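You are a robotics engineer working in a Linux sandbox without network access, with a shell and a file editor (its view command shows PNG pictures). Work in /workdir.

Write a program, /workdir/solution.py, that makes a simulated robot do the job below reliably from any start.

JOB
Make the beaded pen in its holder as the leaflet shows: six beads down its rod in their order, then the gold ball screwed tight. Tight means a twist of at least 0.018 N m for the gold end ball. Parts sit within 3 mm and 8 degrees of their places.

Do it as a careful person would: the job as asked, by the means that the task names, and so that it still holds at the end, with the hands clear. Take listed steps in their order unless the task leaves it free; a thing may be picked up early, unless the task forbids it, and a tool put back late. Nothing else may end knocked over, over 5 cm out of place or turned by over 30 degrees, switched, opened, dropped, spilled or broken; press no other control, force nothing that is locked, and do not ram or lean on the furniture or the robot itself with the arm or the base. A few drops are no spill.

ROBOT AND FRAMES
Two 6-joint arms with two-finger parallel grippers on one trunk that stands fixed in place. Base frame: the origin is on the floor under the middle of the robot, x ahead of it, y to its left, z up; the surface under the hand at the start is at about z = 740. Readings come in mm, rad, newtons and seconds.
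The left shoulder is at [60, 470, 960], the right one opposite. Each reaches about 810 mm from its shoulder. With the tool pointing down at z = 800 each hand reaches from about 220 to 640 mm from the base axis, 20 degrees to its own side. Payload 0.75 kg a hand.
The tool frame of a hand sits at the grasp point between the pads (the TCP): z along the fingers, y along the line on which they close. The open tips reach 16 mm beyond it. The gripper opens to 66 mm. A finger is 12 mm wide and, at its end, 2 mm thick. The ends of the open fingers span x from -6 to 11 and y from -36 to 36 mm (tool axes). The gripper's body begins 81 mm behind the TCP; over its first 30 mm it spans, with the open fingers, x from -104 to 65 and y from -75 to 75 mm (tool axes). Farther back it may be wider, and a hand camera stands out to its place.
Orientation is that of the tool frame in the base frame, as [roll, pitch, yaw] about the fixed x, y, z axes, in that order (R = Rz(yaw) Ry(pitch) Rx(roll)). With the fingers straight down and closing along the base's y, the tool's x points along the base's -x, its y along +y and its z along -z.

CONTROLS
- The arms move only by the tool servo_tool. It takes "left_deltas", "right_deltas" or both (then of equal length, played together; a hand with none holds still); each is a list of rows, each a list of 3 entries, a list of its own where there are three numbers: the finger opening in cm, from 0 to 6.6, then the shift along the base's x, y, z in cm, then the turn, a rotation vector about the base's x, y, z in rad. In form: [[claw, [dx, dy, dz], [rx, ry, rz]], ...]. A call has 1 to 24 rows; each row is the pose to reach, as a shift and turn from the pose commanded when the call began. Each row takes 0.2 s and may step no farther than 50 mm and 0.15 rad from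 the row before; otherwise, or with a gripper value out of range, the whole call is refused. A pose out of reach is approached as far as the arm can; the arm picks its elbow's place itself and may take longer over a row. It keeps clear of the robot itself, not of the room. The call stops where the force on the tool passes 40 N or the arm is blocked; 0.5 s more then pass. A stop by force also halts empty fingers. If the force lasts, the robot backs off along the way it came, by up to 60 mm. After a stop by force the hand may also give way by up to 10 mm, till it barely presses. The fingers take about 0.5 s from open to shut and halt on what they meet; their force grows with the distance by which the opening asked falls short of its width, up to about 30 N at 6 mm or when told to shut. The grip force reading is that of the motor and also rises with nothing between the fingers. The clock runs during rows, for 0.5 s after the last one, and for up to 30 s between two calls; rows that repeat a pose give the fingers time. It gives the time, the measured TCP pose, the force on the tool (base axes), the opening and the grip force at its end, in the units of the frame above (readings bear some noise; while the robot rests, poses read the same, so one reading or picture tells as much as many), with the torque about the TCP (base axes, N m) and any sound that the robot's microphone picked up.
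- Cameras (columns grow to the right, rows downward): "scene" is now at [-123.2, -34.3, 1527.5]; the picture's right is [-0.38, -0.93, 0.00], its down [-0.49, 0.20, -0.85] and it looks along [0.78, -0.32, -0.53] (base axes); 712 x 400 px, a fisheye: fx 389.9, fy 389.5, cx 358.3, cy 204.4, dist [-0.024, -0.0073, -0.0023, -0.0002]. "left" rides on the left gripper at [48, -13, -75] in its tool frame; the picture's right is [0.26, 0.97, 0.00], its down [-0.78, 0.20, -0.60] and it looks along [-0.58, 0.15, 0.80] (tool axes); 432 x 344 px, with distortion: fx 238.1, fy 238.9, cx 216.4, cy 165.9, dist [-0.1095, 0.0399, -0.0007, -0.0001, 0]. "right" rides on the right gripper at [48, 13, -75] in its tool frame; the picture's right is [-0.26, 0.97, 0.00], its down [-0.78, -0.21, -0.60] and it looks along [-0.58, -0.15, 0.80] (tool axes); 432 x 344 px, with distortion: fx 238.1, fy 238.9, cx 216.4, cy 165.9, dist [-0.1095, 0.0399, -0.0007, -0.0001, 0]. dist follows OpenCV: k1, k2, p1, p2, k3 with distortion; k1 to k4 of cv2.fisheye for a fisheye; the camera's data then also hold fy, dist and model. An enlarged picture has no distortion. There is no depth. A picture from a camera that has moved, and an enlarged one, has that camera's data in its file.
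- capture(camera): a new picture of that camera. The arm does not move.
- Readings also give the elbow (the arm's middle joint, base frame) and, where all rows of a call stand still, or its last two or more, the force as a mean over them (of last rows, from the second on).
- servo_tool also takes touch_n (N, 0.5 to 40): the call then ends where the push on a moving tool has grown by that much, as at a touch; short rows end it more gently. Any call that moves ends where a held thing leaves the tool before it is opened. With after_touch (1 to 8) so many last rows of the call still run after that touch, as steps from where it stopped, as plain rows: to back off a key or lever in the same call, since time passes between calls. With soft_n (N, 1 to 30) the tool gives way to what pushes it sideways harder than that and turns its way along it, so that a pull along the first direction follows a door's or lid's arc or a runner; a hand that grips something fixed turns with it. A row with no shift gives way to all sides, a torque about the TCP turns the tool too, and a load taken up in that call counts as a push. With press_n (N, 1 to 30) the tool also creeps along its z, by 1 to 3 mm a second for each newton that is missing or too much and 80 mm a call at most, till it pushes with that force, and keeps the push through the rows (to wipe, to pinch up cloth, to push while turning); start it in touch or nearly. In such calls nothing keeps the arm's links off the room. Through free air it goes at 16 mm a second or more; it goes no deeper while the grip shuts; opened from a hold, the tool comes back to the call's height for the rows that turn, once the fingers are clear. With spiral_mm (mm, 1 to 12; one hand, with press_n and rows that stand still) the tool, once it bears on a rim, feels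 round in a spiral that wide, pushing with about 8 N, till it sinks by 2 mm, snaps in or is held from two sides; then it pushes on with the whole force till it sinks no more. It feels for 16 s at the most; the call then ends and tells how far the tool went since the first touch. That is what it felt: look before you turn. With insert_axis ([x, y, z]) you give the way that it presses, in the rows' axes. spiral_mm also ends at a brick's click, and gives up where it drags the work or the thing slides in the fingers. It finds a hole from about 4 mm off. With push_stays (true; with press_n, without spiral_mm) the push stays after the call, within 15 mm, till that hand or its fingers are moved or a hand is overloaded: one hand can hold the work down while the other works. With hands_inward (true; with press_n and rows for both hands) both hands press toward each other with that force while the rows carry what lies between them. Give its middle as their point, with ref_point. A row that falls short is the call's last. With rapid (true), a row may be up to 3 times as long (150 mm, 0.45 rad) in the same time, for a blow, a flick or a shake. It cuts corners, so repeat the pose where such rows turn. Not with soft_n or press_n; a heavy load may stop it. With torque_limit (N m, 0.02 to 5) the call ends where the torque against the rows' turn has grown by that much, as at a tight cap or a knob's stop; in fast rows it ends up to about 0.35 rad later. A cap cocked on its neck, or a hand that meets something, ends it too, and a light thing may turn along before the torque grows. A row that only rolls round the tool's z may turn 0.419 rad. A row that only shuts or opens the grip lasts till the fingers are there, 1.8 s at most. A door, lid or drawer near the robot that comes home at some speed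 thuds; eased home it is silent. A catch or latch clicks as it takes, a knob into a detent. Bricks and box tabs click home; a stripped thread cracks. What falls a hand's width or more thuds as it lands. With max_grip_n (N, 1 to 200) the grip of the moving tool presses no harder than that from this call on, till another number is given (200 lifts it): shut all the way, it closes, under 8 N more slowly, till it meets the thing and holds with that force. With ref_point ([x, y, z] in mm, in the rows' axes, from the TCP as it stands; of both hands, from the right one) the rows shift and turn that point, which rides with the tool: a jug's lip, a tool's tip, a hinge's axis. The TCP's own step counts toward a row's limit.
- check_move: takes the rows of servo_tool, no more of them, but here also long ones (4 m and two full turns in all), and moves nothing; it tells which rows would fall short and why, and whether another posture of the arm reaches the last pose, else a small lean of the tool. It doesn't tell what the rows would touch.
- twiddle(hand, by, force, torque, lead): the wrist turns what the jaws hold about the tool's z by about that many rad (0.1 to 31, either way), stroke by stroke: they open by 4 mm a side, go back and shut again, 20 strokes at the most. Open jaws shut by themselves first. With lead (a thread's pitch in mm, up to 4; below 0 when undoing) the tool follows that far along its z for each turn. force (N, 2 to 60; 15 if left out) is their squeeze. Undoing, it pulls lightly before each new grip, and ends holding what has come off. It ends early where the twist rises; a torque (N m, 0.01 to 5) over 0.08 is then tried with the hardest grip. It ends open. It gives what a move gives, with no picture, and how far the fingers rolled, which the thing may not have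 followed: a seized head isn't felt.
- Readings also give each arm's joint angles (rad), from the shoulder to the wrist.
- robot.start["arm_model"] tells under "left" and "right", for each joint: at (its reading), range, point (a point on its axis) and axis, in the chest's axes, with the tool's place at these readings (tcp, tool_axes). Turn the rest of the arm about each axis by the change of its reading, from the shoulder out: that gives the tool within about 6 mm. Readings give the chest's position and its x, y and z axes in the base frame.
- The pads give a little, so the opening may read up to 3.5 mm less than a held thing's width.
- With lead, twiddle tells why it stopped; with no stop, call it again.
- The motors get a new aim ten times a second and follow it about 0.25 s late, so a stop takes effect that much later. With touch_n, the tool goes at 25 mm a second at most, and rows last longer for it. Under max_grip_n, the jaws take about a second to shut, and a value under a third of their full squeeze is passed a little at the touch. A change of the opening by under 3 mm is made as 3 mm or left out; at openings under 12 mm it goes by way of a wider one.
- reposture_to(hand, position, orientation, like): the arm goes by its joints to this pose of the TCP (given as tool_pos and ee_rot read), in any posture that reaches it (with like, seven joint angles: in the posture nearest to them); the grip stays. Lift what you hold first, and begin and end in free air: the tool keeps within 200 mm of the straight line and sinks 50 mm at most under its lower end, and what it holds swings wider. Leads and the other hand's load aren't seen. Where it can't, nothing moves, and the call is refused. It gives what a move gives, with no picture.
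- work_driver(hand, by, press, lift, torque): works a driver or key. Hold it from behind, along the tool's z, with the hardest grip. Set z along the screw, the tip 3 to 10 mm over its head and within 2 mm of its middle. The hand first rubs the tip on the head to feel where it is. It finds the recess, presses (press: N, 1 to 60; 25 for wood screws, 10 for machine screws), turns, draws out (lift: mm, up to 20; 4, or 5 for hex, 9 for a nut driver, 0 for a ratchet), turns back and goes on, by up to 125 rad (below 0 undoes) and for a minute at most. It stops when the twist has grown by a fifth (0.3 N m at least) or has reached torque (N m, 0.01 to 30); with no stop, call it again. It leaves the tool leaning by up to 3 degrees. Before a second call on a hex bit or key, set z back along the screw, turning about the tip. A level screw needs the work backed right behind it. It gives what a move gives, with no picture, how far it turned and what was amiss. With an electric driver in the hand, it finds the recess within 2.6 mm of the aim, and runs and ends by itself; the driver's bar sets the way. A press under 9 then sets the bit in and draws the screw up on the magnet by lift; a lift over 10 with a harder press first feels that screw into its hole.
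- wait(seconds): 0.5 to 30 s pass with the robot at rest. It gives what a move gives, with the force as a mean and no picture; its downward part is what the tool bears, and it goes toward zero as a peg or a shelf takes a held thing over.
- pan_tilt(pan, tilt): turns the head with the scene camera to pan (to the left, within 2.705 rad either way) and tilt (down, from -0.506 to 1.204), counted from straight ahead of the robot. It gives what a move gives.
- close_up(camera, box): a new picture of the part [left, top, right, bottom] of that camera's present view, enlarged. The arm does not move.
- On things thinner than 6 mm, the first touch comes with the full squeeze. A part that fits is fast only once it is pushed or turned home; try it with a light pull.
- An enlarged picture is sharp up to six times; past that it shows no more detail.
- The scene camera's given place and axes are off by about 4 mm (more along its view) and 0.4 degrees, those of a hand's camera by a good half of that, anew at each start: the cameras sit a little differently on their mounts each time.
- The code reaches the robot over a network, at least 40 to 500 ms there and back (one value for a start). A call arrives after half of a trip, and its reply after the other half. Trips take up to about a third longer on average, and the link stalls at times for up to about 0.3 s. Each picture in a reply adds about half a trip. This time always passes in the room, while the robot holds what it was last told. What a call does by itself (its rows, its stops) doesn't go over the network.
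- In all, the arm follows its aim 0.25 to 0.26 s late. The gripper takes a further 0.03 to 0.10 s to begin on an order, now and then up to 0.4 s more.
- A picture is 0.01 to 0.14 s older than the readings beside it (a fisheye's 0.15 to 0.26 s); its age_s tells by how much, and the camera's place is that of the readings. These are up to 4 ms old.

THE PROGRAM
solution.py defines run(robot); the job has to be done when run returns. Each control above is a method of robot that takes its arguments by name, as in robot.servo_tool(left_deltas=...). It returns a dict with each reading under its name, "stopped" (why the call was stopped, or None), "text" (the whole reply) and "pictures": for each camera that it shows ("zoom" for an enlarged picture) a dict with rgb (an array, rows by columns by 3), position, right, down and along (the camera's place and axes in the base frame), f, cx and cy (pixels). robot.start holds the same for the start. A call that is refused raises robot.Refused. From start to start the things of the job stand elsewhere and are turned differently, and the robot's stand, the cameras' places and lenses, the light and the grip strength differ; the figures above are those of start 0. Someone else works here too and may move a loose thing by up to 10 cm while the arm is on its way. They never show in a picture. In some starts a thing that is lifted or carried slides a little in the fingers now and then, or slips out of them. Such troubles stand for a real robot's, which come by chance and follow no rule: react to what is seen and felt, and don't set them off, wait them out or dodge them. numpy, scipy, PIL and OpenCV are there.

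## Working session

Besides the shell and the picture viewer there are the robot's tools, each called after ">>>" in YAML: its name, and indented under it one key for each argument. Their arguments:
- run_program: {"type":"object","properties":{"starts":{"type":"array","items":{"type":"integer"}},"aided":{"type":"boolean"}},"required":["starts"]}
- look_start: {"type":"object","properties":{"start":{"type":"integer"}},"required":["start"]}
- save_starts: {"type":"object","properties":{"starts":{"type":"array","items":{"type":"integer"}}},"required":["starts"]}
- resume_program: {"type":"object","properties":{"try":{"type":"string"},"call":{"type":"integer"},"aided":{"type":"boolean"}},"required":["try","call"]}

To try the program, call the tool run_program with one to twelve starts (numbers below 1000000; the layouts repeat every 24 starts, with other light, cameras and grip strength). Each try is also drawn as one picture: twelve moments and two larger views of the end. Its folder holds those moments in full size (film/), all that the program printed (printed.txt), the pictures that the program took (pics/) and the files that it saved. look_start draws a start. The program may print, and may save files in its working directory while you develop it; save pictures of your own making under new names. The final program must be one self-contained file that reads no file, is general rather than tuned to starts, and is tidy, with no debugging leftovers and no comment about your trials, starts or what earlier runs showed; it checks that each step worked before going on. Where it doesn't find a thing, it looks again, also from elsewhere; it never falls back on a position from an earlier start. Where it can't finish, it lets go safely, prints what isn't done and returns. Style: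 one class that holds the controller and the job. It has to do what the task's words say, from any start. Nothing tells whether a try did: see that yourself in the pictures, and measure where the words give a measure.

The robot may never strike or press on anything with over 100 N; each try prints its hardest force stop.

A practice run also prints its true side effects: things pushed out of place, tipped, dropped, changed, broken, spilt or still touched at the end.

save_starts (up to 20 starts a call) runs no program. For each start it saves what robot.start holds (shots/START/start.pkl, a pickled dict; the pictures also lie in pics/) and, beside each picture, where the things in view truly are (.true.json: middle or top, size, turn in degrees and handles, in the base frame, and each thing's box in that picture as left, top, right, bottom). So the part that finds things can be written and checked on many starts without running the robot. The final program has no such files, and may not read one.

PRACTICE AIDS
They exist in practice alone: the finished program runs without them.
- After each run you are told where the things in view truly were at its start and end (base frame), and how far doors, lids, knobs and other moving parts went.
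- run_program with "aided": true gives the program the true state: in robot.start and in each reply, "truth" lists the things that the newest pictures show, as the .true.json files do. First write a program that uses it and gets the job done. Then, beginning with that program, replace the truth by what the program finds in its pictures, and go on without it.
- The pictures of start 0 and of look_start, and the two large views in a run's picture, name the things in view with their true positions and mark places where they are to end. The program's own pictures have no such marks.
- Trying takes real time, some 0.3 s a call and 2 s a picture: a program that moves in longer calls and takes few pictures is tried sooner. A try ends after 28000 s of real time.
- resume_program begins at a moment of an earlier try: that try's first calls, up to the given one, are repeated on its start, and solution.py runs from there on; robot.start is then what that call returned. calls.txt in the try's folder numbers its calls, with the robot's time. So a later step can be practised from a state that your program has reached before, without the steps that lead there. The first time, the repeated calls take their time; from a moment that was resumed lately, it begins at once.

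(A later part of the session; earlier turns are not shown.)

>>> run_program:
  starts: [26,11,40,60,61,63,62,65,66,67]
  aided: true

```text
start 26: the program ran to its end; ended at 863 s after 568 calls; force stops 0; side effects: pen blank tipped; picture: runs/032_start26/film.png
truly, at the start (base frame, mm): white round bead middle [574.0, 86.0, 748.0], turned -33.0 degrees; teal faceted bead middle [415.0, 234.0, 747.0], turned 158.0 degrees; black flat bead middle [533.0, -154.0, 763.0], turned -64.0 degrees; pink ribbed bead middle [651.0, 104.0, 751.0], turned 24.0 degrees; yellow flat bead middle [470.0, -155.0, 763.0], turned -64.0 degrees; gold end ball middle [412.0, 198.0, 748.0], turned -9.0 degrees; pink pen blank middle [525.0, 10.0, 829.0], turned -90.0 degrees; bead board middle [525.0, 195.0, 752.0], turned -90.0 degrees; blue faceted bead middle [553.0, 222.0, 765.0], turned -90.0 degrees; bead board middle [520.0, -191.0, 752.0], turned -64.0 degrees; red round bead middle [519.0, -252.0, 766.0], turned -64.0 degrees; green ribbed bead middle [557.0, -203.0, 769.0], turned -64.0 degrees
truly, at the end (base frame, mm): white round bead middle [805.0, 350.0, 749.0], turned -24.0 degrees; teal faceted bead middle [798.0, 335.0, 750.0], turned -24.0 degrees; pink ribbed bead middle [787.0, 309.0, 751.0], turned -26.0 degrees; gold end ball middle [768.0, 268.0, 752.0], turned 156.0 degrees; white supply box middle [600.0, 510.0, 767.0], turned -87.0 degrees; brown supply box middle [610.0, -490.0, 767.0], turned -94.0 degrees; red round bead middle [516.0, -255.0, 766.0], turned -62.0 degrees; blue faceted bead middle [553.0, 222.0, 765.0], turned -90.0 degrees; bead board middle [525.0, 195.0, 752.0], turned -90.0 degrees; bead board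 middle [515.0, -194.0, 752.0], turned -61.0 degrees
Setback: the part is no longer where it was seen
Setback: drill drop at row 5/19 z=[476.7 -123.4 920.5]
Setback: the last bead doesn't show on the rod
Setback: the gold end ball isn't where it seemed to be
Setback: the gold end ball isn't where it seemed to be
Setback: the gold end ball isn't where it seemed to be
Setback: the part is no longer where it was seen
Setback: the part is no longer where it was seen
Setback: the gold end ball is out of reach
Setback: the gold end ball isn't where it seemed to be
Not done (the gold end ball isn't where it seemed to be). Still to be fitted: gold end ball
calls 568 t 863 cpu 207

start 11: the program ran to its end; ended at 870 s after 687 calls; force stops 0; side effects: none; picture: runs/032_start11/film.png
truly, at the start (base frame, mm): teal faceted bead middle [428.0, -32.0, 747.0], turned -82.0 degrees; black flat bead middle [411.0, -182.0, 763.0], turned -127.0 degrees; pink ribbed bead middle [576.0, 169.0, 751.0], turned 28.0 degrees; yellow flat bead middle [383.0, -127.0, 763.0], turned -127.0 degrees; purple round bead middle [379.0, 32.0, 748.0], turned 69.0 degrees; gold end ball middle [466.0, 85.0, 748.0], turned -54.0 degrees; pink pen blank middle [475.0, 10.0, 829.0], turned -90.0 degrees; bead board middle [475.0, 195.0, 752.0], turned -90.0 degrees; blue faceted bead middle [503.0, 222.0, 765.0], turned -90.0 degrees; red round bead middle [318.0, -213.0, 766.0], turned -127.0 degrees; green ribbed bead middle [379.0, -226.0, 769.0], turned -127.0 degrees; bead board middle [373.0, -187.0, 752.0], turned -127.0 degrees
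truly, at the end (base frame, mm): teal faceted bead middle [475.0, 10.0, 841.0], turned -34.0 degrees; black flat bead middle [475.0, 10.0, 854.0], turned 85.0 degrees; pink ribbed bead middle [475.0, 10.0, 869.0], turned 18.0 degrees; yellow flat bead middle [475.0, 10.0, 885.0], turned 67.0 degrees; purple round bead middle [475.0, 10.0, 898.0], turned 49.0 degrees; gold end ball middle [475.0, 10.0, 915.0], turned -67.0 degrees; brown supply box middle [560.0, -490.0, 767.0], turned -94.0 degrees; white supply box middle [550.0, 510.0, 767.0], turned -87.0 degrees; blue faceted bead middle [503.0, 222.0, 765.0], turned -90.0 degrees; green ribbed bead middle [378.0, -226.0, 769.0], turned -127.0 degrees; bead board middle [475.0, 195.0, 752.0], turned -90.0 degrees
Setback: drill drop at row 4/12 z=[413.9 -99.8 910.5]
The pen is finished.
calls 687 t 870 cpu 142

start 40: the program ran to its end; ended at 1413 s after 843 calls; force stops 1, the hardest at 42 N; side effects: none; picture: runs/032_start40/film.png
truly, at the start (base frame, mm): white round bead middle [545.0, 170.0, 748.0], turned 117.0 degrees; teal faceted bead middle [541.0, 237.0, 747.0], turned 178.0 degrees; black flat bead middle [422.0, -17.0, 763.0], turned -118.0 degrees; pink ribbed bead middle [448.0, 485.0, 751.0], turned -117.0 degrees; yellow flat bead middle [386.0, 33.0, 763.0], turned -118.0 degrees; gold end ball middle [442.0, 102.0, 748.0], turned 89.0 degrees; red round bead middle [335.0, -62.0, 766.0], turned -118.0 degrees; green ribbed bead middle [397.0, -65.0, 769.0], turned -118.0 degrees; pink pen blank middle [475.0, 160.0, 829.0], turned -90.0 degrees; bead board middle [385.0, -28.0, 752.0], turned -118.0 degrees; bead board middle [521.0, 345.0, 752.0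], turned -110.0 degrees; blue faceted bead middle [556.0, 361.0, 765.0], turned -110.0 degrees
truly, at the end (base frame, mm): white round bead middle [475.0, 160.0, 825.0], turned 53.0 degrees; teal faceted bead middle [475.0, 160.0, 841.0], turned -145.0 degrees; black flat bead middle [475.0, 160.0, 854.0], turned -111.0 degrees; pink ribbed bead middle [475.0, 160.0, 869.0], turned 34.0 degrees; yellow flat bead middle [475.0, 160.0, 885.0], turned -115.0 degrees; purple round bead middle [475.0, 160.0, 898.0], turned 96.0 degrees; gold end ball middle [475.0, 160.0, 915.0], turned 85.0 degrees; blue faceted bead middle [556.0, 361.0, 765.0], turned -110.0 degrees; brown supply box middle [560.0, -340.0, 767.0], turned -94.0 degrees; bead board middle [521.0, 345.0, 752.0], turned -110.0 degrees; pink pen blank middle [475.0, 160.0, 829.0], turned -94.0 degrees
Setback: the white round bead isn't where it seemed to be
Setback: drill drop at row 22/26 z=[470.6 136.0 993.9]
Setback: the left arm stopped short: stopped in row 2 (left hand): the force on the tool passed its limit at 42 N (the readings are from after the stop); the commanded pose is now the measured one
The pen is finished.
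calls 843 t 1413 cpu 183

start 60: the program ran to its end; ended at 870 s after 715 calls; force stops 0; side effects: none; picture: runs/032_start60/film.png
truly, at the start (base frame, mm): white round bead middle [587.0, -88.0, 748.0], turned -125.0 degrees; teal faceted bead middle [407.0, 269.0, 747.0], turned -144.0 degrees; black flat bead middle [475.0, -222.0, 763.0], turned -112.0 degrees; pink ribbed bead middle [490.0, 28.0, 751.0], turned 138.0 degrees; yellow flat bead middle [434.0, -176.0, 763.0], turned -112.0 degrees; purple round bead middle [297.0, 32.0, 760.0], turned -121.0 degrees; gold end ball middle [407.0, -82.0, 748.0], turned 76.0 degrees; blue faceted bead middle [395.0, 107.0, 765.0], turned -105.0 degrees; pink pen blank middle [475.0, -40.0, 829.0], turned -90.0 degrees; bead board middle [361.0, 88.0, 752.0], turned -105.0 degrees; red round bead middle [392.0, -276.0, 766.0], turned -112.0 degrees; green ribbed bead middle [455.0, -272.0, 769.0], turned -112.0 degrees; bead board middle [439.0, -237.0, 752.0], turned -112.0 degrees
truly, at the end (base frame, mm): white round bead middle [475.0, -40.0, 825.0], turned 49.0 degrees; teal faceted bead middle [475.0, -40.0, 841.0], turned -8.0 degrees; black flat bead middle [475.0, -40.0, 854.0], turned -131.0 degrees; pink ribbed bead middle [475.0, -40.0, 869.0], turned 171.0 degrees; yellow flat bead middle [475.0, -40.0, 885.0], turned 126.0 degrees; purple round bead middle [475.0, -40.0, 898.0], turned -158.0 degrees; gold end ball middle [475.0, -40.0, 915.0], turned 47.0 degrees; white supply box middle [550.0, 460.0, 767.0], turned -87.0 degrees; brown supply box middle [560.0, -540.0, 767.0], turned -94.0 degrees; bead board middle [436.0, -239.0, 752.0], turned -112.0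 degrees
Setback: the part has turned in the fingers
Setback: drill drop at row 11/22 z=[488.0 -146.5 949.8]
The pen is finished.
calls 715 t 870 cpu 151

start 61: the program ran to its end; ended at 1116 s after 778 calls; force stops 0; side effects: none; picture: runs/032_start61/film.png
truly, at the start (base frame, mm): white round bead middle [457.0, -306.0, 760.0], turned -10.0 degrees; teal faceted bead middle [429.0, -65.0, 747.0], turned -138.0 degrees; black flat bead middle [504.0, -215.0, 763.0], turned -118.0 degrees; pink ribbed bead middle [418.0, 294.0, 751.0], turned 171.0 degrees; yellow flat bead middle [467.0, -165.0, 763.0], turned -118.0 degrees; purple round bead middle [596.0, 76.0, 748.0], turned -74.0 degrees; gold end ball middle [358.0, 135.0, 748.0], turned 71.0 degrees; pink pen blank middle [475.0, -40.0, 829.0], turned -90.0 degrees; bead board middle [475.0, 145.0, 752.0], turned -90.0 degrees; blue faceted bead middle [503.0, 172.0, 765.0], turned -90.0 degrees; red round bead middle [416.0, -261.0, 766.0], turned -118.0 degrees; green ribbed bead middle [479.0, -263.0, 769.0], turned -118.0 degrees; bead board middle [466.0, -226.0, 752.0], turned -118.0 degrees; brown supply box middle [560.0, -540.0, 767.0], turned -94.0 degrees; leaflet middle [725.0, -66.0, 873.0], turned -91.0 degrees
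truly, at the end (base frame, mm): teal faceted bead middle [474.0, -40.0, 841.0], turned -94.0 degrees; pink ribbed bead middle [474.0, -40.0, 869.0], turned 63.0 degrees; yellow flat bead middle [474.0, -40.0, 885.0], turned -120.0 degrees; purple round bead middle [474.0, -40.0, 898.0], turned -85.0 degrees; gold end ball middle [474.0, -40.0, 915.0], turned 23.0 degrees; white supply box middle [550.0, 460.0, 767.0], turned -87.0 degrees; brown supply box middle [560.0, -540.0, 767.0], turned -94.0 degrees; bead board middle [464.0, -226.0, 752.0], turned -117.0 degrees; blue faceted bead middle [503.0, 172.0, 766.0], turned -90.0 degrees
Setback: the pink ribbed bead isn't where it seemed to be
Setback: drill drop at row 16/25 z=[465.2 62.7 875.9]
Setback: the part won't go on the rod
The pen is finished.
calls 778 t 1116 cpu 179

start 63: the program ran to its end; ended at 1069 s after 684 calls; force stops 0; side effects: none; picture: runs/032_start63/film.png
truly, at the start (base frame, mm): pink ribbed bead middle [563.0, 228.0, 751.0], turned -125.0 degrees; yellow flat bead middle [491.0, -112.0, 763.0], turned -97.0 degrees; purple round bead middle [581.0, 48.0, 748.0], turned 109.0 degrees; gold end ball middle [406.0, -17.0, 748.0], turned 141.0 degrees; red round bead middle [478.0, -219.0, 766.0], turned -97.0 degrees; green ribbed bead middle [537.0, -199.0, 769.0], turned -97.0 degrees; bead board middle [512.0, -169.0, 752.0], turned -97.0 degrees; pink pen blank middle [475.0, 60.0, 829.0], turned -90.0 degrees; brown supply box middle [560.0, -440.0, 767.0], turned -94.0 degrees; bead board middle [475.0, 245.0, 752.0], turned -90.0 degrees
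truly, at the end (base frame, mm): teal faceted bead middle [475.0, 60.0, 841.0], turned 43.0 degrees; black flat bead middle [476.0, 60.0, 854.0], turned 2.0 degrees; pink ribbed bead middle [476.0, 60.0, 869.0], turned -150.0 degrees; yellow flat bead middle [476.0, 60.0, 885.0], turned -9.0 degrees; purple round bead middle [476.0, 60.0, 898.0], turned 123.0 degrees; gold end ball middle [475.0, 60.0, 915.0], turned 93.0 degrees; brown supply box middle [560.0, -440.0, 767.0], turned -94.0 degrees; white supply box middle [550.0, 560.0, 767.0], turned -87.0 degrees; bead board middle [475.0, 245.0, 752.0], turned -90.0 degrees
Setback: the part is no longer where it was seen
Setback: drill drop at row 9/17 z=[516.0 -47.6 930.1]
The pen is finished.
calls 684 t 1069 cpu 157

start 62: the program ran to its end; ended at 560 s after 383 calls; force stops 0; side effects: none; picture: runs/032_start62/film.png
truly, at the start (base frame, mm): white round bead middle [410.0, 124.0, 748.0], turned 125.0 degrees; teal faceted bead middle [538.0, 146.0, 752.0], turned -180.0 degrees; black flat bead middle [569.0, -78.0, 763.0], turned -57.0 degrees; pink ribbed bead middle [405.0, 175.0, 751.0], turned 64.0 degrees; yellow flat bead middle [507.0, -86.0, 763.0], turned -57.0 degrees; purple round bead middle [451.0, 49.0, 748.0], turned -35.0 degrees; gold end ball middle [573.0, 146.0, 748.0], turned -121.0 degrees; red round bead middle [566.0, -177.0, 766.0], turned -57.0 degrees; bead board middle [560.0, -116.0, 752.0], turned -57.0 degrees; green ribbed bead middle [598.0, -124.0, 769.0], turned -57.0 degrees; pink pen blank middle [525.0, 110.0, 829.0], turned -90.0 degrees; bead board middle [525.0, 295.0, 752.0], turned -90.0 degrees
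truly, at the end (base frame, mm): white round bead middle [525.0, 109.0, 825.0], turned 12.0 degrees; teal faceted bead middle [731.0, -6.0, 747.0], turned 37.0 degrees; pink ribbed bead middle [405.0, 175.0, 751.0], turned 64.0 degrees; purple round bead middle [451.0, 49.0, 748.0], turned -35.0 degrees; gold end ball middle [573.0, 146.0, 748.0], turned -121.0 degrees; blue faceted bead middle [553.0, 322.0, 765.0], turned -90.0 degrees; brown supply box middle [610.0, -390.0, 767.0], turned -94.0 degrees; bead board middle [525.0, 295.0, 752.0], turned -90.0 degrees; white supply box middle [600.0, 610.0, 767.0], turned -87.0 degrees
Setback: drill drop at row 9/18 z=[541.4 143.6 999.4]
Setback: the teal faceted bead is out of reach
Setback: the teal faceted bead is nowhere to be seen
Setback: the teal faceted bead is nowhere to be seen
Setback: the teal faceted bead is nowhere to be seen
Setback: the teal faceted bead is nowhere to be seen
Setback: the teal faceted bead is nowhere to be seen
Setback: the teal faceted bead is nowhere to be seen
Not done (the teal faceted bead is nowhere to be seen). Still to be fitted: teal faceted bead, black flat bead, pink ribbed bead, yellow flat bead, purple round bead, gold end ball
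calls 383 t 560 cpu 171

start 65: the program ran to its end; ended at 783 s after 617 calls; force stops 0; side effects: none; picture: runs/032_start65/film.png
truly, at the start (base frame, mm): white round bead middle [590.0, -112.0, 748.0], turned 110.0 degrees; teal faceted bead middle [381.0, -47.0, 747.0], turned -34.0 degrees; pink ribbed bead middle [599.0, 81.0, 751.0], turned 49.0 degrees; yellow flat bead middle [438.0, -39.0, 763.0], turned -90.0 degrees; purple round bead middle [487.0, 217.0, 748.0], turned 156.0 degrees; gold end ball middle [551.0, 126.0, 748.0], turned 9.0 degrees; red round bead middle [439.0, -147.0, 766.0], turned -90.0 degrees; green ribbed bead middle [495.0, -119.0, 769.0], turned -90.0 degrees; bead board middle [467.0, -92.0, 752.0], turned -90.0 degrees; pink pen blank middle [475.0, 60.0, 829.0], turned -90.0 degrees; brown supply box middle [560.0, -440.0, 767.0], turned -94.0 degrees
truly, at the end (base frame, mm): teal faceted bead middle [475.0, 60.0, 841.0], turned -26.0 degrees; black flat bead middle [475.0, 60.0, 854.0], turned -26.0 degrees; pink ribbed bead middle [475.0, 60.0, 869.0], turned 60.0 degrees; yellow flat bead middle [475.0, 60.0, 885.0], turned -111.0 degrees; purple round bead middle [475.0, 60.0, 898.0], turned 67.0 degrees; gold end ball middle [474.0, 60.0, 915.0], turned -61.0 degrees; brown supply box middle [560.0, -440.0, 767.0], turned -94.0 degrees; blue faceted bead middle [574.0, 289.0, 765.0], turned -84.0 degrees; white supply box middle [550.0, 560.0, 767.0], turned -87.0 degrees; bead board middle [549.0, 259.0, 752.0], turned -84.0 degrees
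Setback: drill drop at row 2/11 z=[552.4 131.2 866.5]
The pen is finished.
calls 617 t 783 cpu 136

start 66: the program ran to its end; ended at 1017 s after 694 calls; force stops 0; side effects: none; picture: runs/032_start66/film.png
truly, at the start (base frame, mm): white round bead middle [555.0, -116.0, 748.0], turned 170.0 degrees; teal faceted bead middle [601.0, 1.0, 747.0], turned 83.0 degrees; black flat bead middle [478.0, -194.0, 763.0], turned -87.0 degrees; pink ribbed bead middle [381.0, 173.0, 751.0], turned -123.0 degrees; yellow flat bead middle [420.0, -170.0, 763.0], turned -87.0 degrees; purple round bead middle [534.0, 274.0, 760.0], turned 149.0 degrees; gold end ball middle [567.0, 200.0, 748.0], turned 10.0 degrees; red round bead middle [426.0, -278.0, 766.0], turned -87.0 degrees; pink pen blank middle [475.0, 10.0, 829.0], turned -90.0 degrees; green ribbed bead middle [480.0, -248.0, 769.0], turned -87.0 degrees; bead board middle [451.0, -223.0, 752.0], turned -87.0 degrees; bead board middle [479.0, 206.0, 752.0], turned -98.0 degrees; blue faceted bead middle [510.0, 229.0, 765.0], turned -98.0 degrees
truly, at the end (base frame, mm): teal faceted bead middle [475.0, 10.0, 841.0], turned 73.0 degrees; black flat bead middle [475.0, 10.0, 854.0], turned 34.0 degrees; pink ribbed bead middle [475.0, 10.0, 869.0], turned -56.0 degrees; yellow flat bead middle [475.0, 10.0, 885.0], turned 161.0 degrees; purple round bead middle [475.0, 11.0, 898.0], turned -160.0 degrees; gold end ball middle [475.0, 10.0, 915.0], turned -77.0 degrees; white supply box middle [550.0, 510.0, 767.0], turned -87.0 degrees; brown supply box middle [560.0, -490.0, 767.0], turned -94.0 degrees; red round bead middle [426.0, -282.0, 766.0], turned -86.0 degrees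; blue faceted bead middle [510.0, 229.0, 765.0], turned -98.0 degrees; bead board middle [450.0, -225.0, 752.0], turned -86.0 degrees; bead board middle [479.0, 206.0, 752.0], turned -98.0 degrees
Setback: drill drop at row 9/26 z=[433.7 121.4 901.7]
Setback: the part has turned in the fingers
Setback: the pink ribbed bead isn't where it seemed to be
The pen is finished.
calls 694 t 1017 cpu 152

start 67: the program ran to its end; ended at 943 s after 671 calls; force stops 0; side effects: none; picture: runs/032_start67/film.png
truly, at the start (base frame, mm): white round bead middle [408.0, -31.0, 748.0], turned -99.0 degrees; teal faceted bead middle [426.0, 26.0, 747.0], turned 132.0 degrees; black flat bead middle [395.0, -184.0, 763.0], turned -67.0 degrees; pink ribbed bead middle [375.0, 176.0, 751.0], turned -136.0 degrees; yellow flat bead middle [333.0, -181.0, 763.0], turned -67.0 degrees; purple round bead middle [602.0, -159.0, 748.0], turned 8.0 degrees; pink pen blank middle [475.0, -40.0, 829.0], turned -90.0 degrees; bead board middle [475.0, 145.0, 752.0], turned -90.0 degrees; blue faceted bead middle [503.0, 172.0, 765.0], turned -90.0 degrees; green ribbed bead middle [416.0, -234.0, 769.0], turned -67.0 degrees; bead board middle [380.0, -220.0, 752.0], turned -67.0 degrees; red round bead middle [375.0, -281.0, 766.0], turned -67.0 degrees; leaflet middle [753.0, 1.0, 873.0], turned -83.0 degrees
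truly, at the end (base frame, mm): white round bead middle [474.0, -40.0, 825.0], turned -78.0 degrees; teal faceted bead middle [474.0, -40.0, 841.0], turned 172.0 degrees; black flat bead middle [474.0, -40.0, 854.0], turned 128.0 degrees; pink ribbed bead middle [474.0, -40.0, 869.0], turned 50.0 degrees; yellow flat bead middle [474.0, -40.0, 885.0], turned -166.0 degrees; purple round bead middle [474.0, -40.0, 898.0], turned 9.0 degrees; gold end ball middle [474.0, -40.0, 914.0], turned -80.0 degrees; white supply box middle [550.0, 460.0, 767.0], turned -87.0 degrees; brown supply box middle [560.0, -540.0, 767.0], turned -94.0 degrees; green ribbed bead middle [417.0, -234.0, 769.0], turned -67.0 degrees; blue faceted bead middle [503.0, 172.0, 765.0], turned -90.0 degrees; bead board middle [380.0, -221.0, 752.0], turned -67.0 degrees
Setback: the part is no longer where it was seen
Setback: drill drop at row 12/25 z=[406.8 -120.6 935.5]
Setback: the right arm stopped short: stopped in row 4 (right hand): the held thing left the tool; the commanded pose is now the measured one
Setback: the right arm stopped short: stopped in row 4 (right hand): the held thing left the tool; the commanded pose is now the measured one
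The pen is finished.
calls 671 t 943 cpu 156
```

```bash
cd /workdir; ls; ls runs | tail -30; cat runs/032_start26/log.txt | cut -c1-220 | tail -80
```

```text
dev
pics
runs
shots
solution.py
start0
030_start24
030_start25
030_start26
030_start27
030_start28
030_start29
030_start30
030_start31
030_start32
030_start33
030_start34
030_start35
031_start36
031_start37
031_start38
031_start39
031_start40
031_start41
031_start42
031_start43
032_start11
032_start26
032_start40
032_start60
032_start61
032_start62
032_start63
032_start65
032_start66
032_start67
 489  739.8  = move err=[0.2 1.1 2.4] dq=[-5 3 -12 5 11 -12] +-+--+ sag=[0 16 8 1 3] drag=[5 10 7]
 489  739.8 > put_on l gold end ball
 491  739.8  = survey pen=[516.0 6.0] boards=2 gree[546 -207 768]0.80 red [510 -256 766]0.77 blue[543 216 766]0.73 gold[627 107 748]0.62
 492  739.8  = is_on gold False gold@492:[646.0, 114.0, 752.0] t88 y131
 492  739.8  > pick l gold end ball
 492  739.8   > search l gold end ball
 492  739.8   = plan_grasp left heading=-22 radial=-33 tilt=37 op=29.9 merit=21.6
 494  749.8   = move err=[-3.0 0.6 -3.1] dq=[2 -1 10 -1 1 0] +++--+ sag=[0 16 11 0 4] drag=[5 10 7]
 495  749.8   recog #112 gold d=[35.9 14.1 4.5] tool=[-7.6 26.6 74.8] axis=[29.8 60.0]+ sc=0.53 hole=0.00 0.4s
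 495  749.8   = plan_grasp left heading=-22 radial=-33 tilt=36 op=29.9 merit=-20.6
 497  754.0   = move err=[0.1 -1.6 0.2] dq=[3 5 -12 -2 11 3] +++--+ sag=[0 18 7 0 8] drag=[5 10 7]
 498  754.0   recog #113 gold NONE
 499  754.0   recog #114 gold d=[43.6 20.9 5.9] tool=[-8.3 36.9 75.9] axis=[20.0 67.9]+ sc=0.70 hole=0.00 0.6s
 499  754.0   = plan_grasp left heading=-30 radial=-29 tilt=42 op=22.9 merit=-26.0
 501  759.6   = move err=[-1.2 -0.2 -0.6] dq=[0 -3 8 7 -8 -10] ++++-- sag=[0 17 10 2 5] drag=[5 10 7]
 502  759.6   recog #115 gold d=[19.6 14.4 9.6] tool=[8.1 23.4 60.5] axis=[-30.5 -59.1]- sc=0.59 hole=0.00 0.3s
 502  759.6   > close_in l gold . [4.2 0.0 11.8] R
 503  761.7    = move err=[-1.2 2.2 -1.9] dq=[-1 -3 10 -5 0 3] -+-++- sag=[0 16 14 0 5] drag=[5 10 7]
 504  761.7    track #116 gold d=[4.5 4.4 1.2] tool=[11.2 3.8 24.1] axis=[-32.7 -57.0]- sc=0.54 hole=0.00 0.1s
 505  763.2    = move err=[-0.4 0.3 -1.2] dq=[0 1 0 -2 1 -1] -+-+-- sag=[0 16 14 -1 5] drag=[5 10 7]
 506  763.2    track #117 gold NONE
 506  763.2    RAISE RuntimeError('the part is no longer where it was seen')
 506  763.2   RAISE RuntimeError('the part is no longer where it was seen')
 506  763.2  RAISE RuntimeError('the part is no longer where it was seen')
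 506  763.2 > clear_hand l
 508  768.2  = move err=[0.6 0.2 3.5] dq=[-2 -2 -7 3 0 -2] --+-++ sag=[-1 16 11 0 5] drag=[5 10 9]
 508  768.2 > put_on l gold end ball
 510  768.2  = survey pen=[516.0 6.0] boards=2 gree[546 -207 768]0.80 red [510 -256 766]0.78 blue[543 216 766]0.72 gold[710 145 748]0.55
 511  768.2  = is_on gold False gold@511:[721.0, 163.0, 752.0] t88 y157
 511  768.2  > pick l gold end ball
 511  768.2   > search l gold end ball
 511  768.2   = plan_grasp left heading=-22 radial=-27 tilt=47 op=22.9 merit=-116.4
 513  777.6   = move err=[-0.1 0.0 -1.4] dq=[1 2 1 -14 -3 19] -++--+ sag=[-1 16 12 -5 4] drag=[5 10 9]
 514  777.6   recog #118 gold NONE
 515  777.6   recog #119 gold d=[21.2 40.9 6.1] tool=[16.1 45.7 57.8] axis=[-8.4 -3.0]+ sc=0.53 hole=0.00 0.7s
 515  777.6   RAISE RuntimeError('the gold end ball is out of reach')
 515  777.6  RAISE RuntimeError('the gold end ball is out of reach')
 515  777.6 > clear_hand l
 517  783.7  = move err=[-1.0 0.4 3.5] dq=[-2 -6 -3 3 2 -10] --+--- sag=[-2 14 10 -3 5] drag=[5 8 9]
 517  783.7 > put_on l gold end ball
 519  783.7  = survey pen=[516.0 6.0] boards=2 gree[546 -207 768]0.80 red [510 -256 766]0.78 blue[543 216 766]0.73 gold[473 121 760]0.26
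 520  783.7  = is_on gold False gold@520:[745.0, 216.0, 752.0] t88 y157
 520  783.7  > pick l gold end ball
 520  783.7   > search l gold end ball
 522  793.2    = move err=[-1.2 -1.8 1.1] dq=[4 0 -4 1 0 4] -++-+- sag=[0 14 10 -3 5] drag=[5 8 9]
 523  793.2    = identify gree[560 -215 762]0.68 red [523 -268 760]0.65
 525  797.5    = move err=[0.7 -0.3 0.0] dq=[-1 -1 1 2 -5 -4] -+--++ sag=[0 14 10 -3 2] drag=[5 8 9]
 526  797.5    = identify blue[561 218 760]0.76 gold[503 137 760]0.26
 528  801.5    = move err=[1.8 -0.2 1.3] dq=[-1 6 -16 2 5 -5] --+--+ sag=[0 16 5 -2 4] drag=[5 10 12]
 529  801.5    = identify gold[510 251 760]0.29
 531  806.2    = move err=[-1.3 1.1 -1.7] dq=[0 -4 10 1 -7 -1] +-+--- sag=[0 16 11 -2 0] drag=[5 10 12]
 532  806.2    = identify blue[545 224 766]0.34 gold[543 173 760]0.30
 534  809.8    = move err=[2.0 -0.6 2.4] dq=[-3 -1 -9 1 2 1] -+---+ sag=[-1 15 8 -2 1] drag=[5 10 10]
 535  809.8    = identify blue[588 213 748]0.70
 537  813.5    = move err=[0.9 -0.4 2.1] dq=[1 -3 -5 0 1 0] -+---+ sag=[0 14 5 -2 1] drag=[5 10 10]
 538  813.5    = identify blue[600 207 748]0.67 gold[517 250 760]0.27
 540  817.7    = move err=[-1.3 0.1 0.2] dq=[-2 -1 -1 5 7 -5] -+---+ sag=[-1 13 4 1 5] drag=[5 10 10]
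 542  821.4    = move err=[0.4 0.6 1.3] dq=[1 6 -15 -1 10 2] -+--++ sag=[-2 26 2 -5 5] drag=[6 11 4]
 543  821.4    = identify blue[554 244 760]0.56 gold[464 -150 760]0.31
 545  825.4    = move err=[-1.2 0.7 -2.2] dq=[1 -5 16 4 -11 -2] ----++ sag=[-2 25 10 -3 -1] drag=[6 10 4]
 546  825.4    = identify gree[549 -206 768]0.75 red [514 -256 766]0.72
 548  829.3    = move err=[0.8 -0.1 -0.6] dq=[-1 3 -3 0 -1 3] --+--+ sag=[-2 26 9 -3 -2] drag=[6 10 5]
 549  829.3    = identify red [505 -266 760]0.58
 551  834.1    = move err=[1.0 -0.6 3.2] dq=[-5 -12 -1 0 -2 -5] +++-++ sag=[-4 22 9 -2 -2] drag=[7 13 5]
 552  834.1    = identify gree[582 -177 750]0.61 red [527 -235 760]0.39
 554  837.5    = move err=[1.3 1.9 1.7] dq=[1 -2 -6 3 -3 -1] -++--+ sag=[-3 21 6 -2 -3] drag=[7 13 5]
 555  837.5    = identify red [510 -251 766]0.71 gree[543 -201 768]0.61 gold[451 -165 760]0.26
 557  841.1    = move err=[-0.7 0.9 2.3] dq=[1 -6 -2 4 4 -9] -++--- sag=[-3 18 5 -2 -1] drag=[7 13 5]
 558  841.1    = identify red [495 -265 760]0.72
 558  841.1   = plan_grasp right heading=75 radial=38 tilt=42 op=29.9 merit=22.4
 560  848.1   = move err=[-0.4 1.1 -2.1] dq=[1 7 -2 11 4 -14] -+++-- sag=[-3 20 4 1 0] drag=[7 13 5]
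 561  848.1   recog #120 gold d=[-11.8 29.7 -45.8] tool=[32.8 18.1 111.9] axis=[1.5 2.9]+ sc=0.44 hole=0.00 0.4s
 561  848.1   = plan_grasp right heading=-53 radial=42 tilt=42 op=29.9 merit=23.4
 564  857.2   = move err=[-5.2 2.0 -3.5] dq=[8 0 8 11 -4 11] ++++-+ sag=[0 20 7 5 -1] drag=[7 13 5]
 565  857.2   recog #121 gold NONE
 566  857.2   recog #122 gold NONE
 566  857.2   RAISE RuntimeError("the gold end ball isn't where it seemed to be")
 566  857.2  RAISE RuntimeError("the gold end ball isn't where it seemed to be")
 566  857.2 > clear_hand r
 568  863.4  = move err=[-1.7 -1.5 3.6] dq=[-3 -9 0 0 2 -5] --++-- sag=[-1 17 7 5 0] drag=[7 11 5]
```

```bash
cd /workdir; cat dev/parts/1_head.py
```

```text
"""Threads six beads on the rod of a pen that stands in its holder, and screws the gold end ball on.

Lengths are in mm and angles in rad. The scene camera gives a rough map of the table. Whatever needs
precision is measured by the working hand's own camera, relative to that hand's fingers.
"""
from itertools import combinations, product
from types import SimpleNamespace as Record

import cv2
import numpy as np
from scipy.ndimage import gaussian_filter1d, maximum_filter1d
from scipy.spatial.transform import Rotation

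UP = np.array([0.0, 0.0, 1.0])

# The arms. Joints: waist, shoulder, elbow, forearm roll, wrist pitch, wrist roll.
SIDE = {"left": -1, "right": 1}
SHOULDER = {"left": np.array([60.0, 470.0, 960.0]), "right": np.array([60.0, -470.0, 960.0])}
UPPER_ARM, FOREARM, HAND, ELBOW_KINK = 305.85, 300.0, 199.7, 0.196
JOINT_LOW = np.array([-2.9, -1.2, 0.53, -2.6, 0.25, -2.95])
JOINT_HIGH = np.array([2.9, 1.19, 2.6, 2.6, 2.1, 2.95])
JOINT_SAG = np.array([0, 0.021, 0.011, 0, 0.002, 0])  # how far gravity draws a joint beyond its aim
JOINT_DRAG = np.array([0.004, 0.013, 0.006, 0.003, 0.003, 0.008])  # how far friction keeps it short of its aim
PARKED = np.array([0.15, -0.05, 1.45, 0.0, 1.3, 0.0])
ROLL = np.array([0, 0, 0, 0, 0, 1.0])
GRIP_POINT = np.array([3.5, 0.0, 11.0])  # where a part's middle belongs, in the tool frame
SPIN_POINT = np.array([1.0, 0.0, 11.0])  # the same for screwing: near the roll's axis, the tips clear of the beads
CAMERA_POINT = {"left": np.array([48, -12.7, -75]), "right": np.array([48, 12.7, -75])}
LEAST_TILT, MOST_TILT = -0.63, 0.74  # beyond these the hand's body or its camera would meet the table
HOVER = 55
CIRCLE = np.array([(np.cos(a), np.sin(a)) for a in np.arange(90) * np.pi / 45])
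CAMERA_AXES = ("right", "down", "along")

# The work.
TABLE, BOARD_TOP, PEDESTAL_TOP, PEG_TOP, HOLDER_TOP, COLLAR_TOP, ROD_TOP = 740, 752, 758, 764, 796, 817, 913
BOARD_SIZE, PLATE_SIZE = (104, 160), (62, 100)
PEGS = np.array([(28, 27), (28, -27), (-28, 54), (-28, 0), (-28, -54)], float)
ROD_RADIUS, MOUTH_RADIUS = 1.35, 3.1
STUB, SEATED, SCREWED = 14.5, 20.5, 16.5  # above the last bead's middle: the rod's end, the loose and the tight ball
TURNING_GRIP = 10  # N; fingers that slip round the ball with this grip twist it by some 0.05 N m
TILES = np.array([(480, 260, 745), (480, -180, 745)], float)  # middles of the two views that cover the table
WOOD = Record(tint=(0.425, 0.338), shade=(0.7, 1.8))
STEEL = Record(tint=(0.342, 0.333), shade=(0.55, 0.95))
HOLDER = Record(tint=(0.433, 0.317), shade=(0.2, 0.62))


def solid(profile, tint, shade=(0.1, 2.0), sides=32):
    """A turned part, from the (radius, height) corners of its profile, its chromaticity and its range of brightness."""
    angles = np.arange(sides) * 2 * np.pi / sides
    vertices = np.array([(r * np.cos(a), r * np.sin(a), z) for r, z in profile for a in angles])
    size = np.mean([max(r * np.cos(a) + z * np.sin(a) for r, z in profile) for a in np.linspace(0, np.pi / 2, 10)])
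    radius, half = np.max(profile, 0)
    return Record(vertices=vertices, radius=radius, half=half, size=size, sides=sides, tint=tint, shade=shade)


def mirrored(*corners):
    return [(r, side * z) for r, z in corners for side in (-1, 1)]


ROUND = mirrored(*[(np.sqrt(9.5**2 - z**2), z) for z in (0.9, 2.7, 4.4, 5.9, 7.3, 8.5)])
FLAT = mirrored((9.45, 3), (6.85, 5))
FACETED = mirrored((10.5, 4.5), (6.45, 7.5))
RIBBED = mirrored((12.05, 2.4), (11.1, 5.5), (9.05, 8.5), (6.6, 10.5))
LAST_BEAD, BALL = "purple round bead", "gold end ball"
PARTS = {  # in the leaflet's order
    "white round bead": solid(ROUND, (0.335, 0.330), shade=(0.5, 3.0)),
    "teal faceted bead": solid(FACETED, (0.150, 0.421), sides=8),
    "black flat bead": solid(FLAT, (0.339, 0.327), shade=(0.0, 0.5)),
    "pink ribbed bead": solid(RIBBED, (0.439, 0.238)),
    "yellow flat bead": solid(FLAT, (0.486, 0.406)),
    LAST_BEAD: solid(ROUND, (0.324, 0.215)),
    BALL: solid([(4.4, -8), (7.95, -4.55), (7.95, 3.45), (6.05, 6.9), (3.5, 8)], (0.445, 0.361), shade=(0.15, 3.0)),
}
SPARES = {
    "blue faceted bead": solid(FACETED, (0.205, 0.282), sides=8),
    "red round bead": solid(ROUND, (0.572, 0.206)),
    "green ribbed bead": solid(RIBBED, (0.272, 0.469)),
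}


# ---------------------------------------------------------------- geometry

def unit(v):
    return np.asarray(v, float) / np.linalg.norm(v, axis=-1, keepdims=True)


def across(v, axis):
    """The share of v that is square to the axis."""
    return v - axis * (v @ axis)


def angle(a, b):
    return np.arccos(np.clip(a @ b, -1, 1))


def bearing(v):
    return np.arctan2(v[1], v[0])


def turn(axis, by):
    c, s = np.cos(by), np.sin(by)
    return np.array({"x": [[1, 0, 0], [0, c, -s], [0, s, c]], "y": [[c, 0, s], [0, 1, 0], [-s, 0, c]],
                     "z": [[c, -s, 0], [s, c, 0], [0, 0, 1]]}[axis], float)


def rotvec(R):
    return Rotation.from_matrix(R).as_rotvec()


def frame(axis, sideways=(0.3, 0.9, 0.1)):
    """Axes with z along the axis and y as near to sideways as can be."""
    y = unit(across(np.asarray(sideways, float), axis))
    return np.c_[np.cross(y, axis), y, axis]


def swing(a, b):
    """The shortest turn that takes direction a to direction b."""
    return Rotation.from_rotvec(np.cross(a, b) / np.sinc(angle(a, b) / np.pi)).as_matrix()


def leaning(heading, tilt):
    """Tool axes with the fingers leaning toward the heading. A tilt above 0 has the camera on the low side."""
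    return turn("z", heading) @ turn("y", -tilt) @ np.diag([-1.0, 1.0, -1.0])


def forward(hand, q):
    """The tool's place and axes, and the elbow's place."""
    s = SIDE[hand]
    waist = turn("z", s * q[0])
    fore = waist @ turn("y", q[1] + q[2] - np.pi / 2)
    elbow = SHOULDER[hand] + waist @ turn("y", q[1] + ELBOW_KINK) @ UP * UPPER_ARM
    R = fore @ turn("x", s * q[3]) @ turn("y", q[4]) @ turn("x", s * q[5]) @ turn("y", np.pi / 2)
    return elbow + FOREARM * fore[:, 0] + HAND * R[:, 2], R, elbow


def inverse(hand, p, R, slack=0.0):
    """Joint angles for a tool pose, or None where it lies beyond the arm's easy range widened by slack."""
    wrist = p - HAND * R[:, 2] - SHOULDER[hand]
    span = np.linalg.norm(wrist)
    if not 150 < span < UPPER_ARM + FOREARM:
        return None
    bend = np.pi - np.arccos((UPPER_ARM**2 + FOREARM**2 - span**2) / (2 * UPPER_ARM * FOREARM))
    lift = np.arccos(wrist[2] / span) - np.arccos((UPPER_ARM**2 + span**2 - FOREARM**2) / (2 * UPPER_ARM * span))
    M = (turn("z", bearing(wrist)) @ turn("y", lift + bend - np.pi / 2)).T @ R
    twist, flex = np.arctan2(M[1, 2], -M[2, 2]), np.arccos(np.clip(M[0, 2], -1, 1))
    N = (turn("x", twist) @ turn("y", flex)).T @ M
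    s = SIDE[hand]
    q = np.array([s * bearing(wrist), lift - ELBOW_KINK, bend + ELBOW_KINK, s * twist, flex,
                  s * np.arctan2(N[1, 0], -N[2, 0])])
    room = slack * np.array([0.1, 0.02, 0.2, 0.3, 0.12, 0.08])
    return q if np.all(q > JOINT_LOW - room) and np.all(q < JOINT_HIGH + room) else None


def levelled(hand, q, height):
    """Joint angles that have the tool at that height above or below its place at q, drawn in where it must be."""
    p, R, _ = forward(hand, q)
    wrist = p + (height - p[2]) * UP - HAND * R[:, 2] - SHOULDER[hand]
    wrist[:2] *= min(1, np.sqrt(596**2 - wrist[2] ** 2) / np.linalg.norm(wrist[:2]))
    there = inverse(hand, SHOULDER[hand] + wrist + HAND * R[:, 2], R, slack=99)
    return np.clip(np.unwrap([q, there], axis=0)[1], JOINT_LOW, JOINT_HIGH)


def raised(hand, q, height):
    return q if forward(hand, q)[0][2] >= height else levelled(hand, q, height)


def finger_corners(side, opening, length):
    """Corners of the wedge that ends a finger, in the tool frame."""
    corners = []
    for back in (0, length):
        for x, z in ((8.99 + 0.2 * back, 15.7 - back), (-0.85 - 0.349 * back, min(15.25, 15.7 - back))):
            corners += [(x, side * (opening / 2 + y), z) for y in (0.098 * back - 0.12, 0.443 * back + 1.59)]
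    return np.array(corners)


def finger_spheres(opening):
    """Spheres (x, y, z, radius) that fill the fingers, in the tool frame."""
    spheres = []
    for back in (1, 5, 10, 17, 26, 38, 52, 66):
        r = min(1 + 0.23 * back, 13)
        spread = max(6 + 0.28 * back - r, 0)
        spheres += [(3.5 + i * spread, side * (opening / 2 + r), 16 - back, r) for i in (-1, 0, 1) for side in (-1, 1)]
    return np.array(spheres)


def body_spheres(hand):
    """Spheres that fill the gripper's body, its cameras and the wrist, in the tool frame."""
    spheres = [(3 + x, y, -93, 17) for x in (-7, 7) for y in range(-60, 61, 20)]
    spheres += [(48, 13 * SIDE[hand], -75, 15), (30, 10 * SIDE[hand], -85, 9), (-45, 0, -125, 18)]
    spheres += [(x, y, z, 20) for x, z in ((-72, -120), (-96, -108)) for y in (-7, 7)]
    return np.array(spheres + [(0, 0, z, 34) for z in (-122, -148, -174, -200)], float)


def placed(spheres, p, R):
    return np.c_[p + spheres[:, :3] @ R.T, spheres[:, 3]]


def block(middle, top, size=(0, 0), yaw=0.0, radius=0.0):
    """An obstacle: an upright prism over a rectangle that is widened by a radius."""
    return middle[0], middle[1], size[0] / 2, size[1] / 2, yaw, radius, top


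def gap(spheres, blocks):
    """The least distance between any sphere and any obstacle."""
    x, y, half_x, half_y, yaw, radius, top = np.asarray(blocks, float).T
    dx, dy = spheres[:, :1] - x, spheres[:, 1:2] - y
    a = np.abs(dx * np.cos(yaw) + dy * np.sin(yaw)) - half_x
    b = np.abs(dy * np.cos(yaw) - dx * np.sin(yaw)) - half_y
    beside = np.hypot(np.maximum(a, 0), np.maximum(b, 0)) + np.minimum(np.maximum(a, b), 0) - radius
    above = spheres[:, 2:3] - top
    apart = np.hypot(np.maximum(beside, 0), np.maximum(above, 0)) + np.minimum(np.maximum(beside, above), 0)
    return float((apart - spheres[:, 3:]).min())


def pegs(board):
    return board.middle[:2] + PEGS @ turn("z", board.yaw)[:2, :2].T


def resting_place(spot, boards):
    """Where a part that is seen along a line of sight has its middle: on a peg, on a board or on the table."""
    on_peg, on_board, on_table = (at_height(spot.origin, spot.sight, floor + spot.part.half)
                                  for floor in (PEDESTAL_TOP, BOARD_TOP, TABLE))
    for board in boards:
        if np.linalg.norm(pegs(board) - on_peg[:2], axis=1).min() < 9:
            return on_peg
        if np.all(np.abs((on_board - board.middle) @ turn("z", board.yaw))[:2] < np.array(BOARD_SIZE) / 2 - 2):
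            return on_board
    return on_table


def stack_height(names):
    return sum(2 * PARTS[name].half for name in names)


def pointing_back(part, axis):
    """A part's axis in the tool frame. Of a bead, whose ends are alike, it is the end that points to the wrist."""
    return axis if part is PARTS[BALL] or axis[2] < 0 else -axis
```

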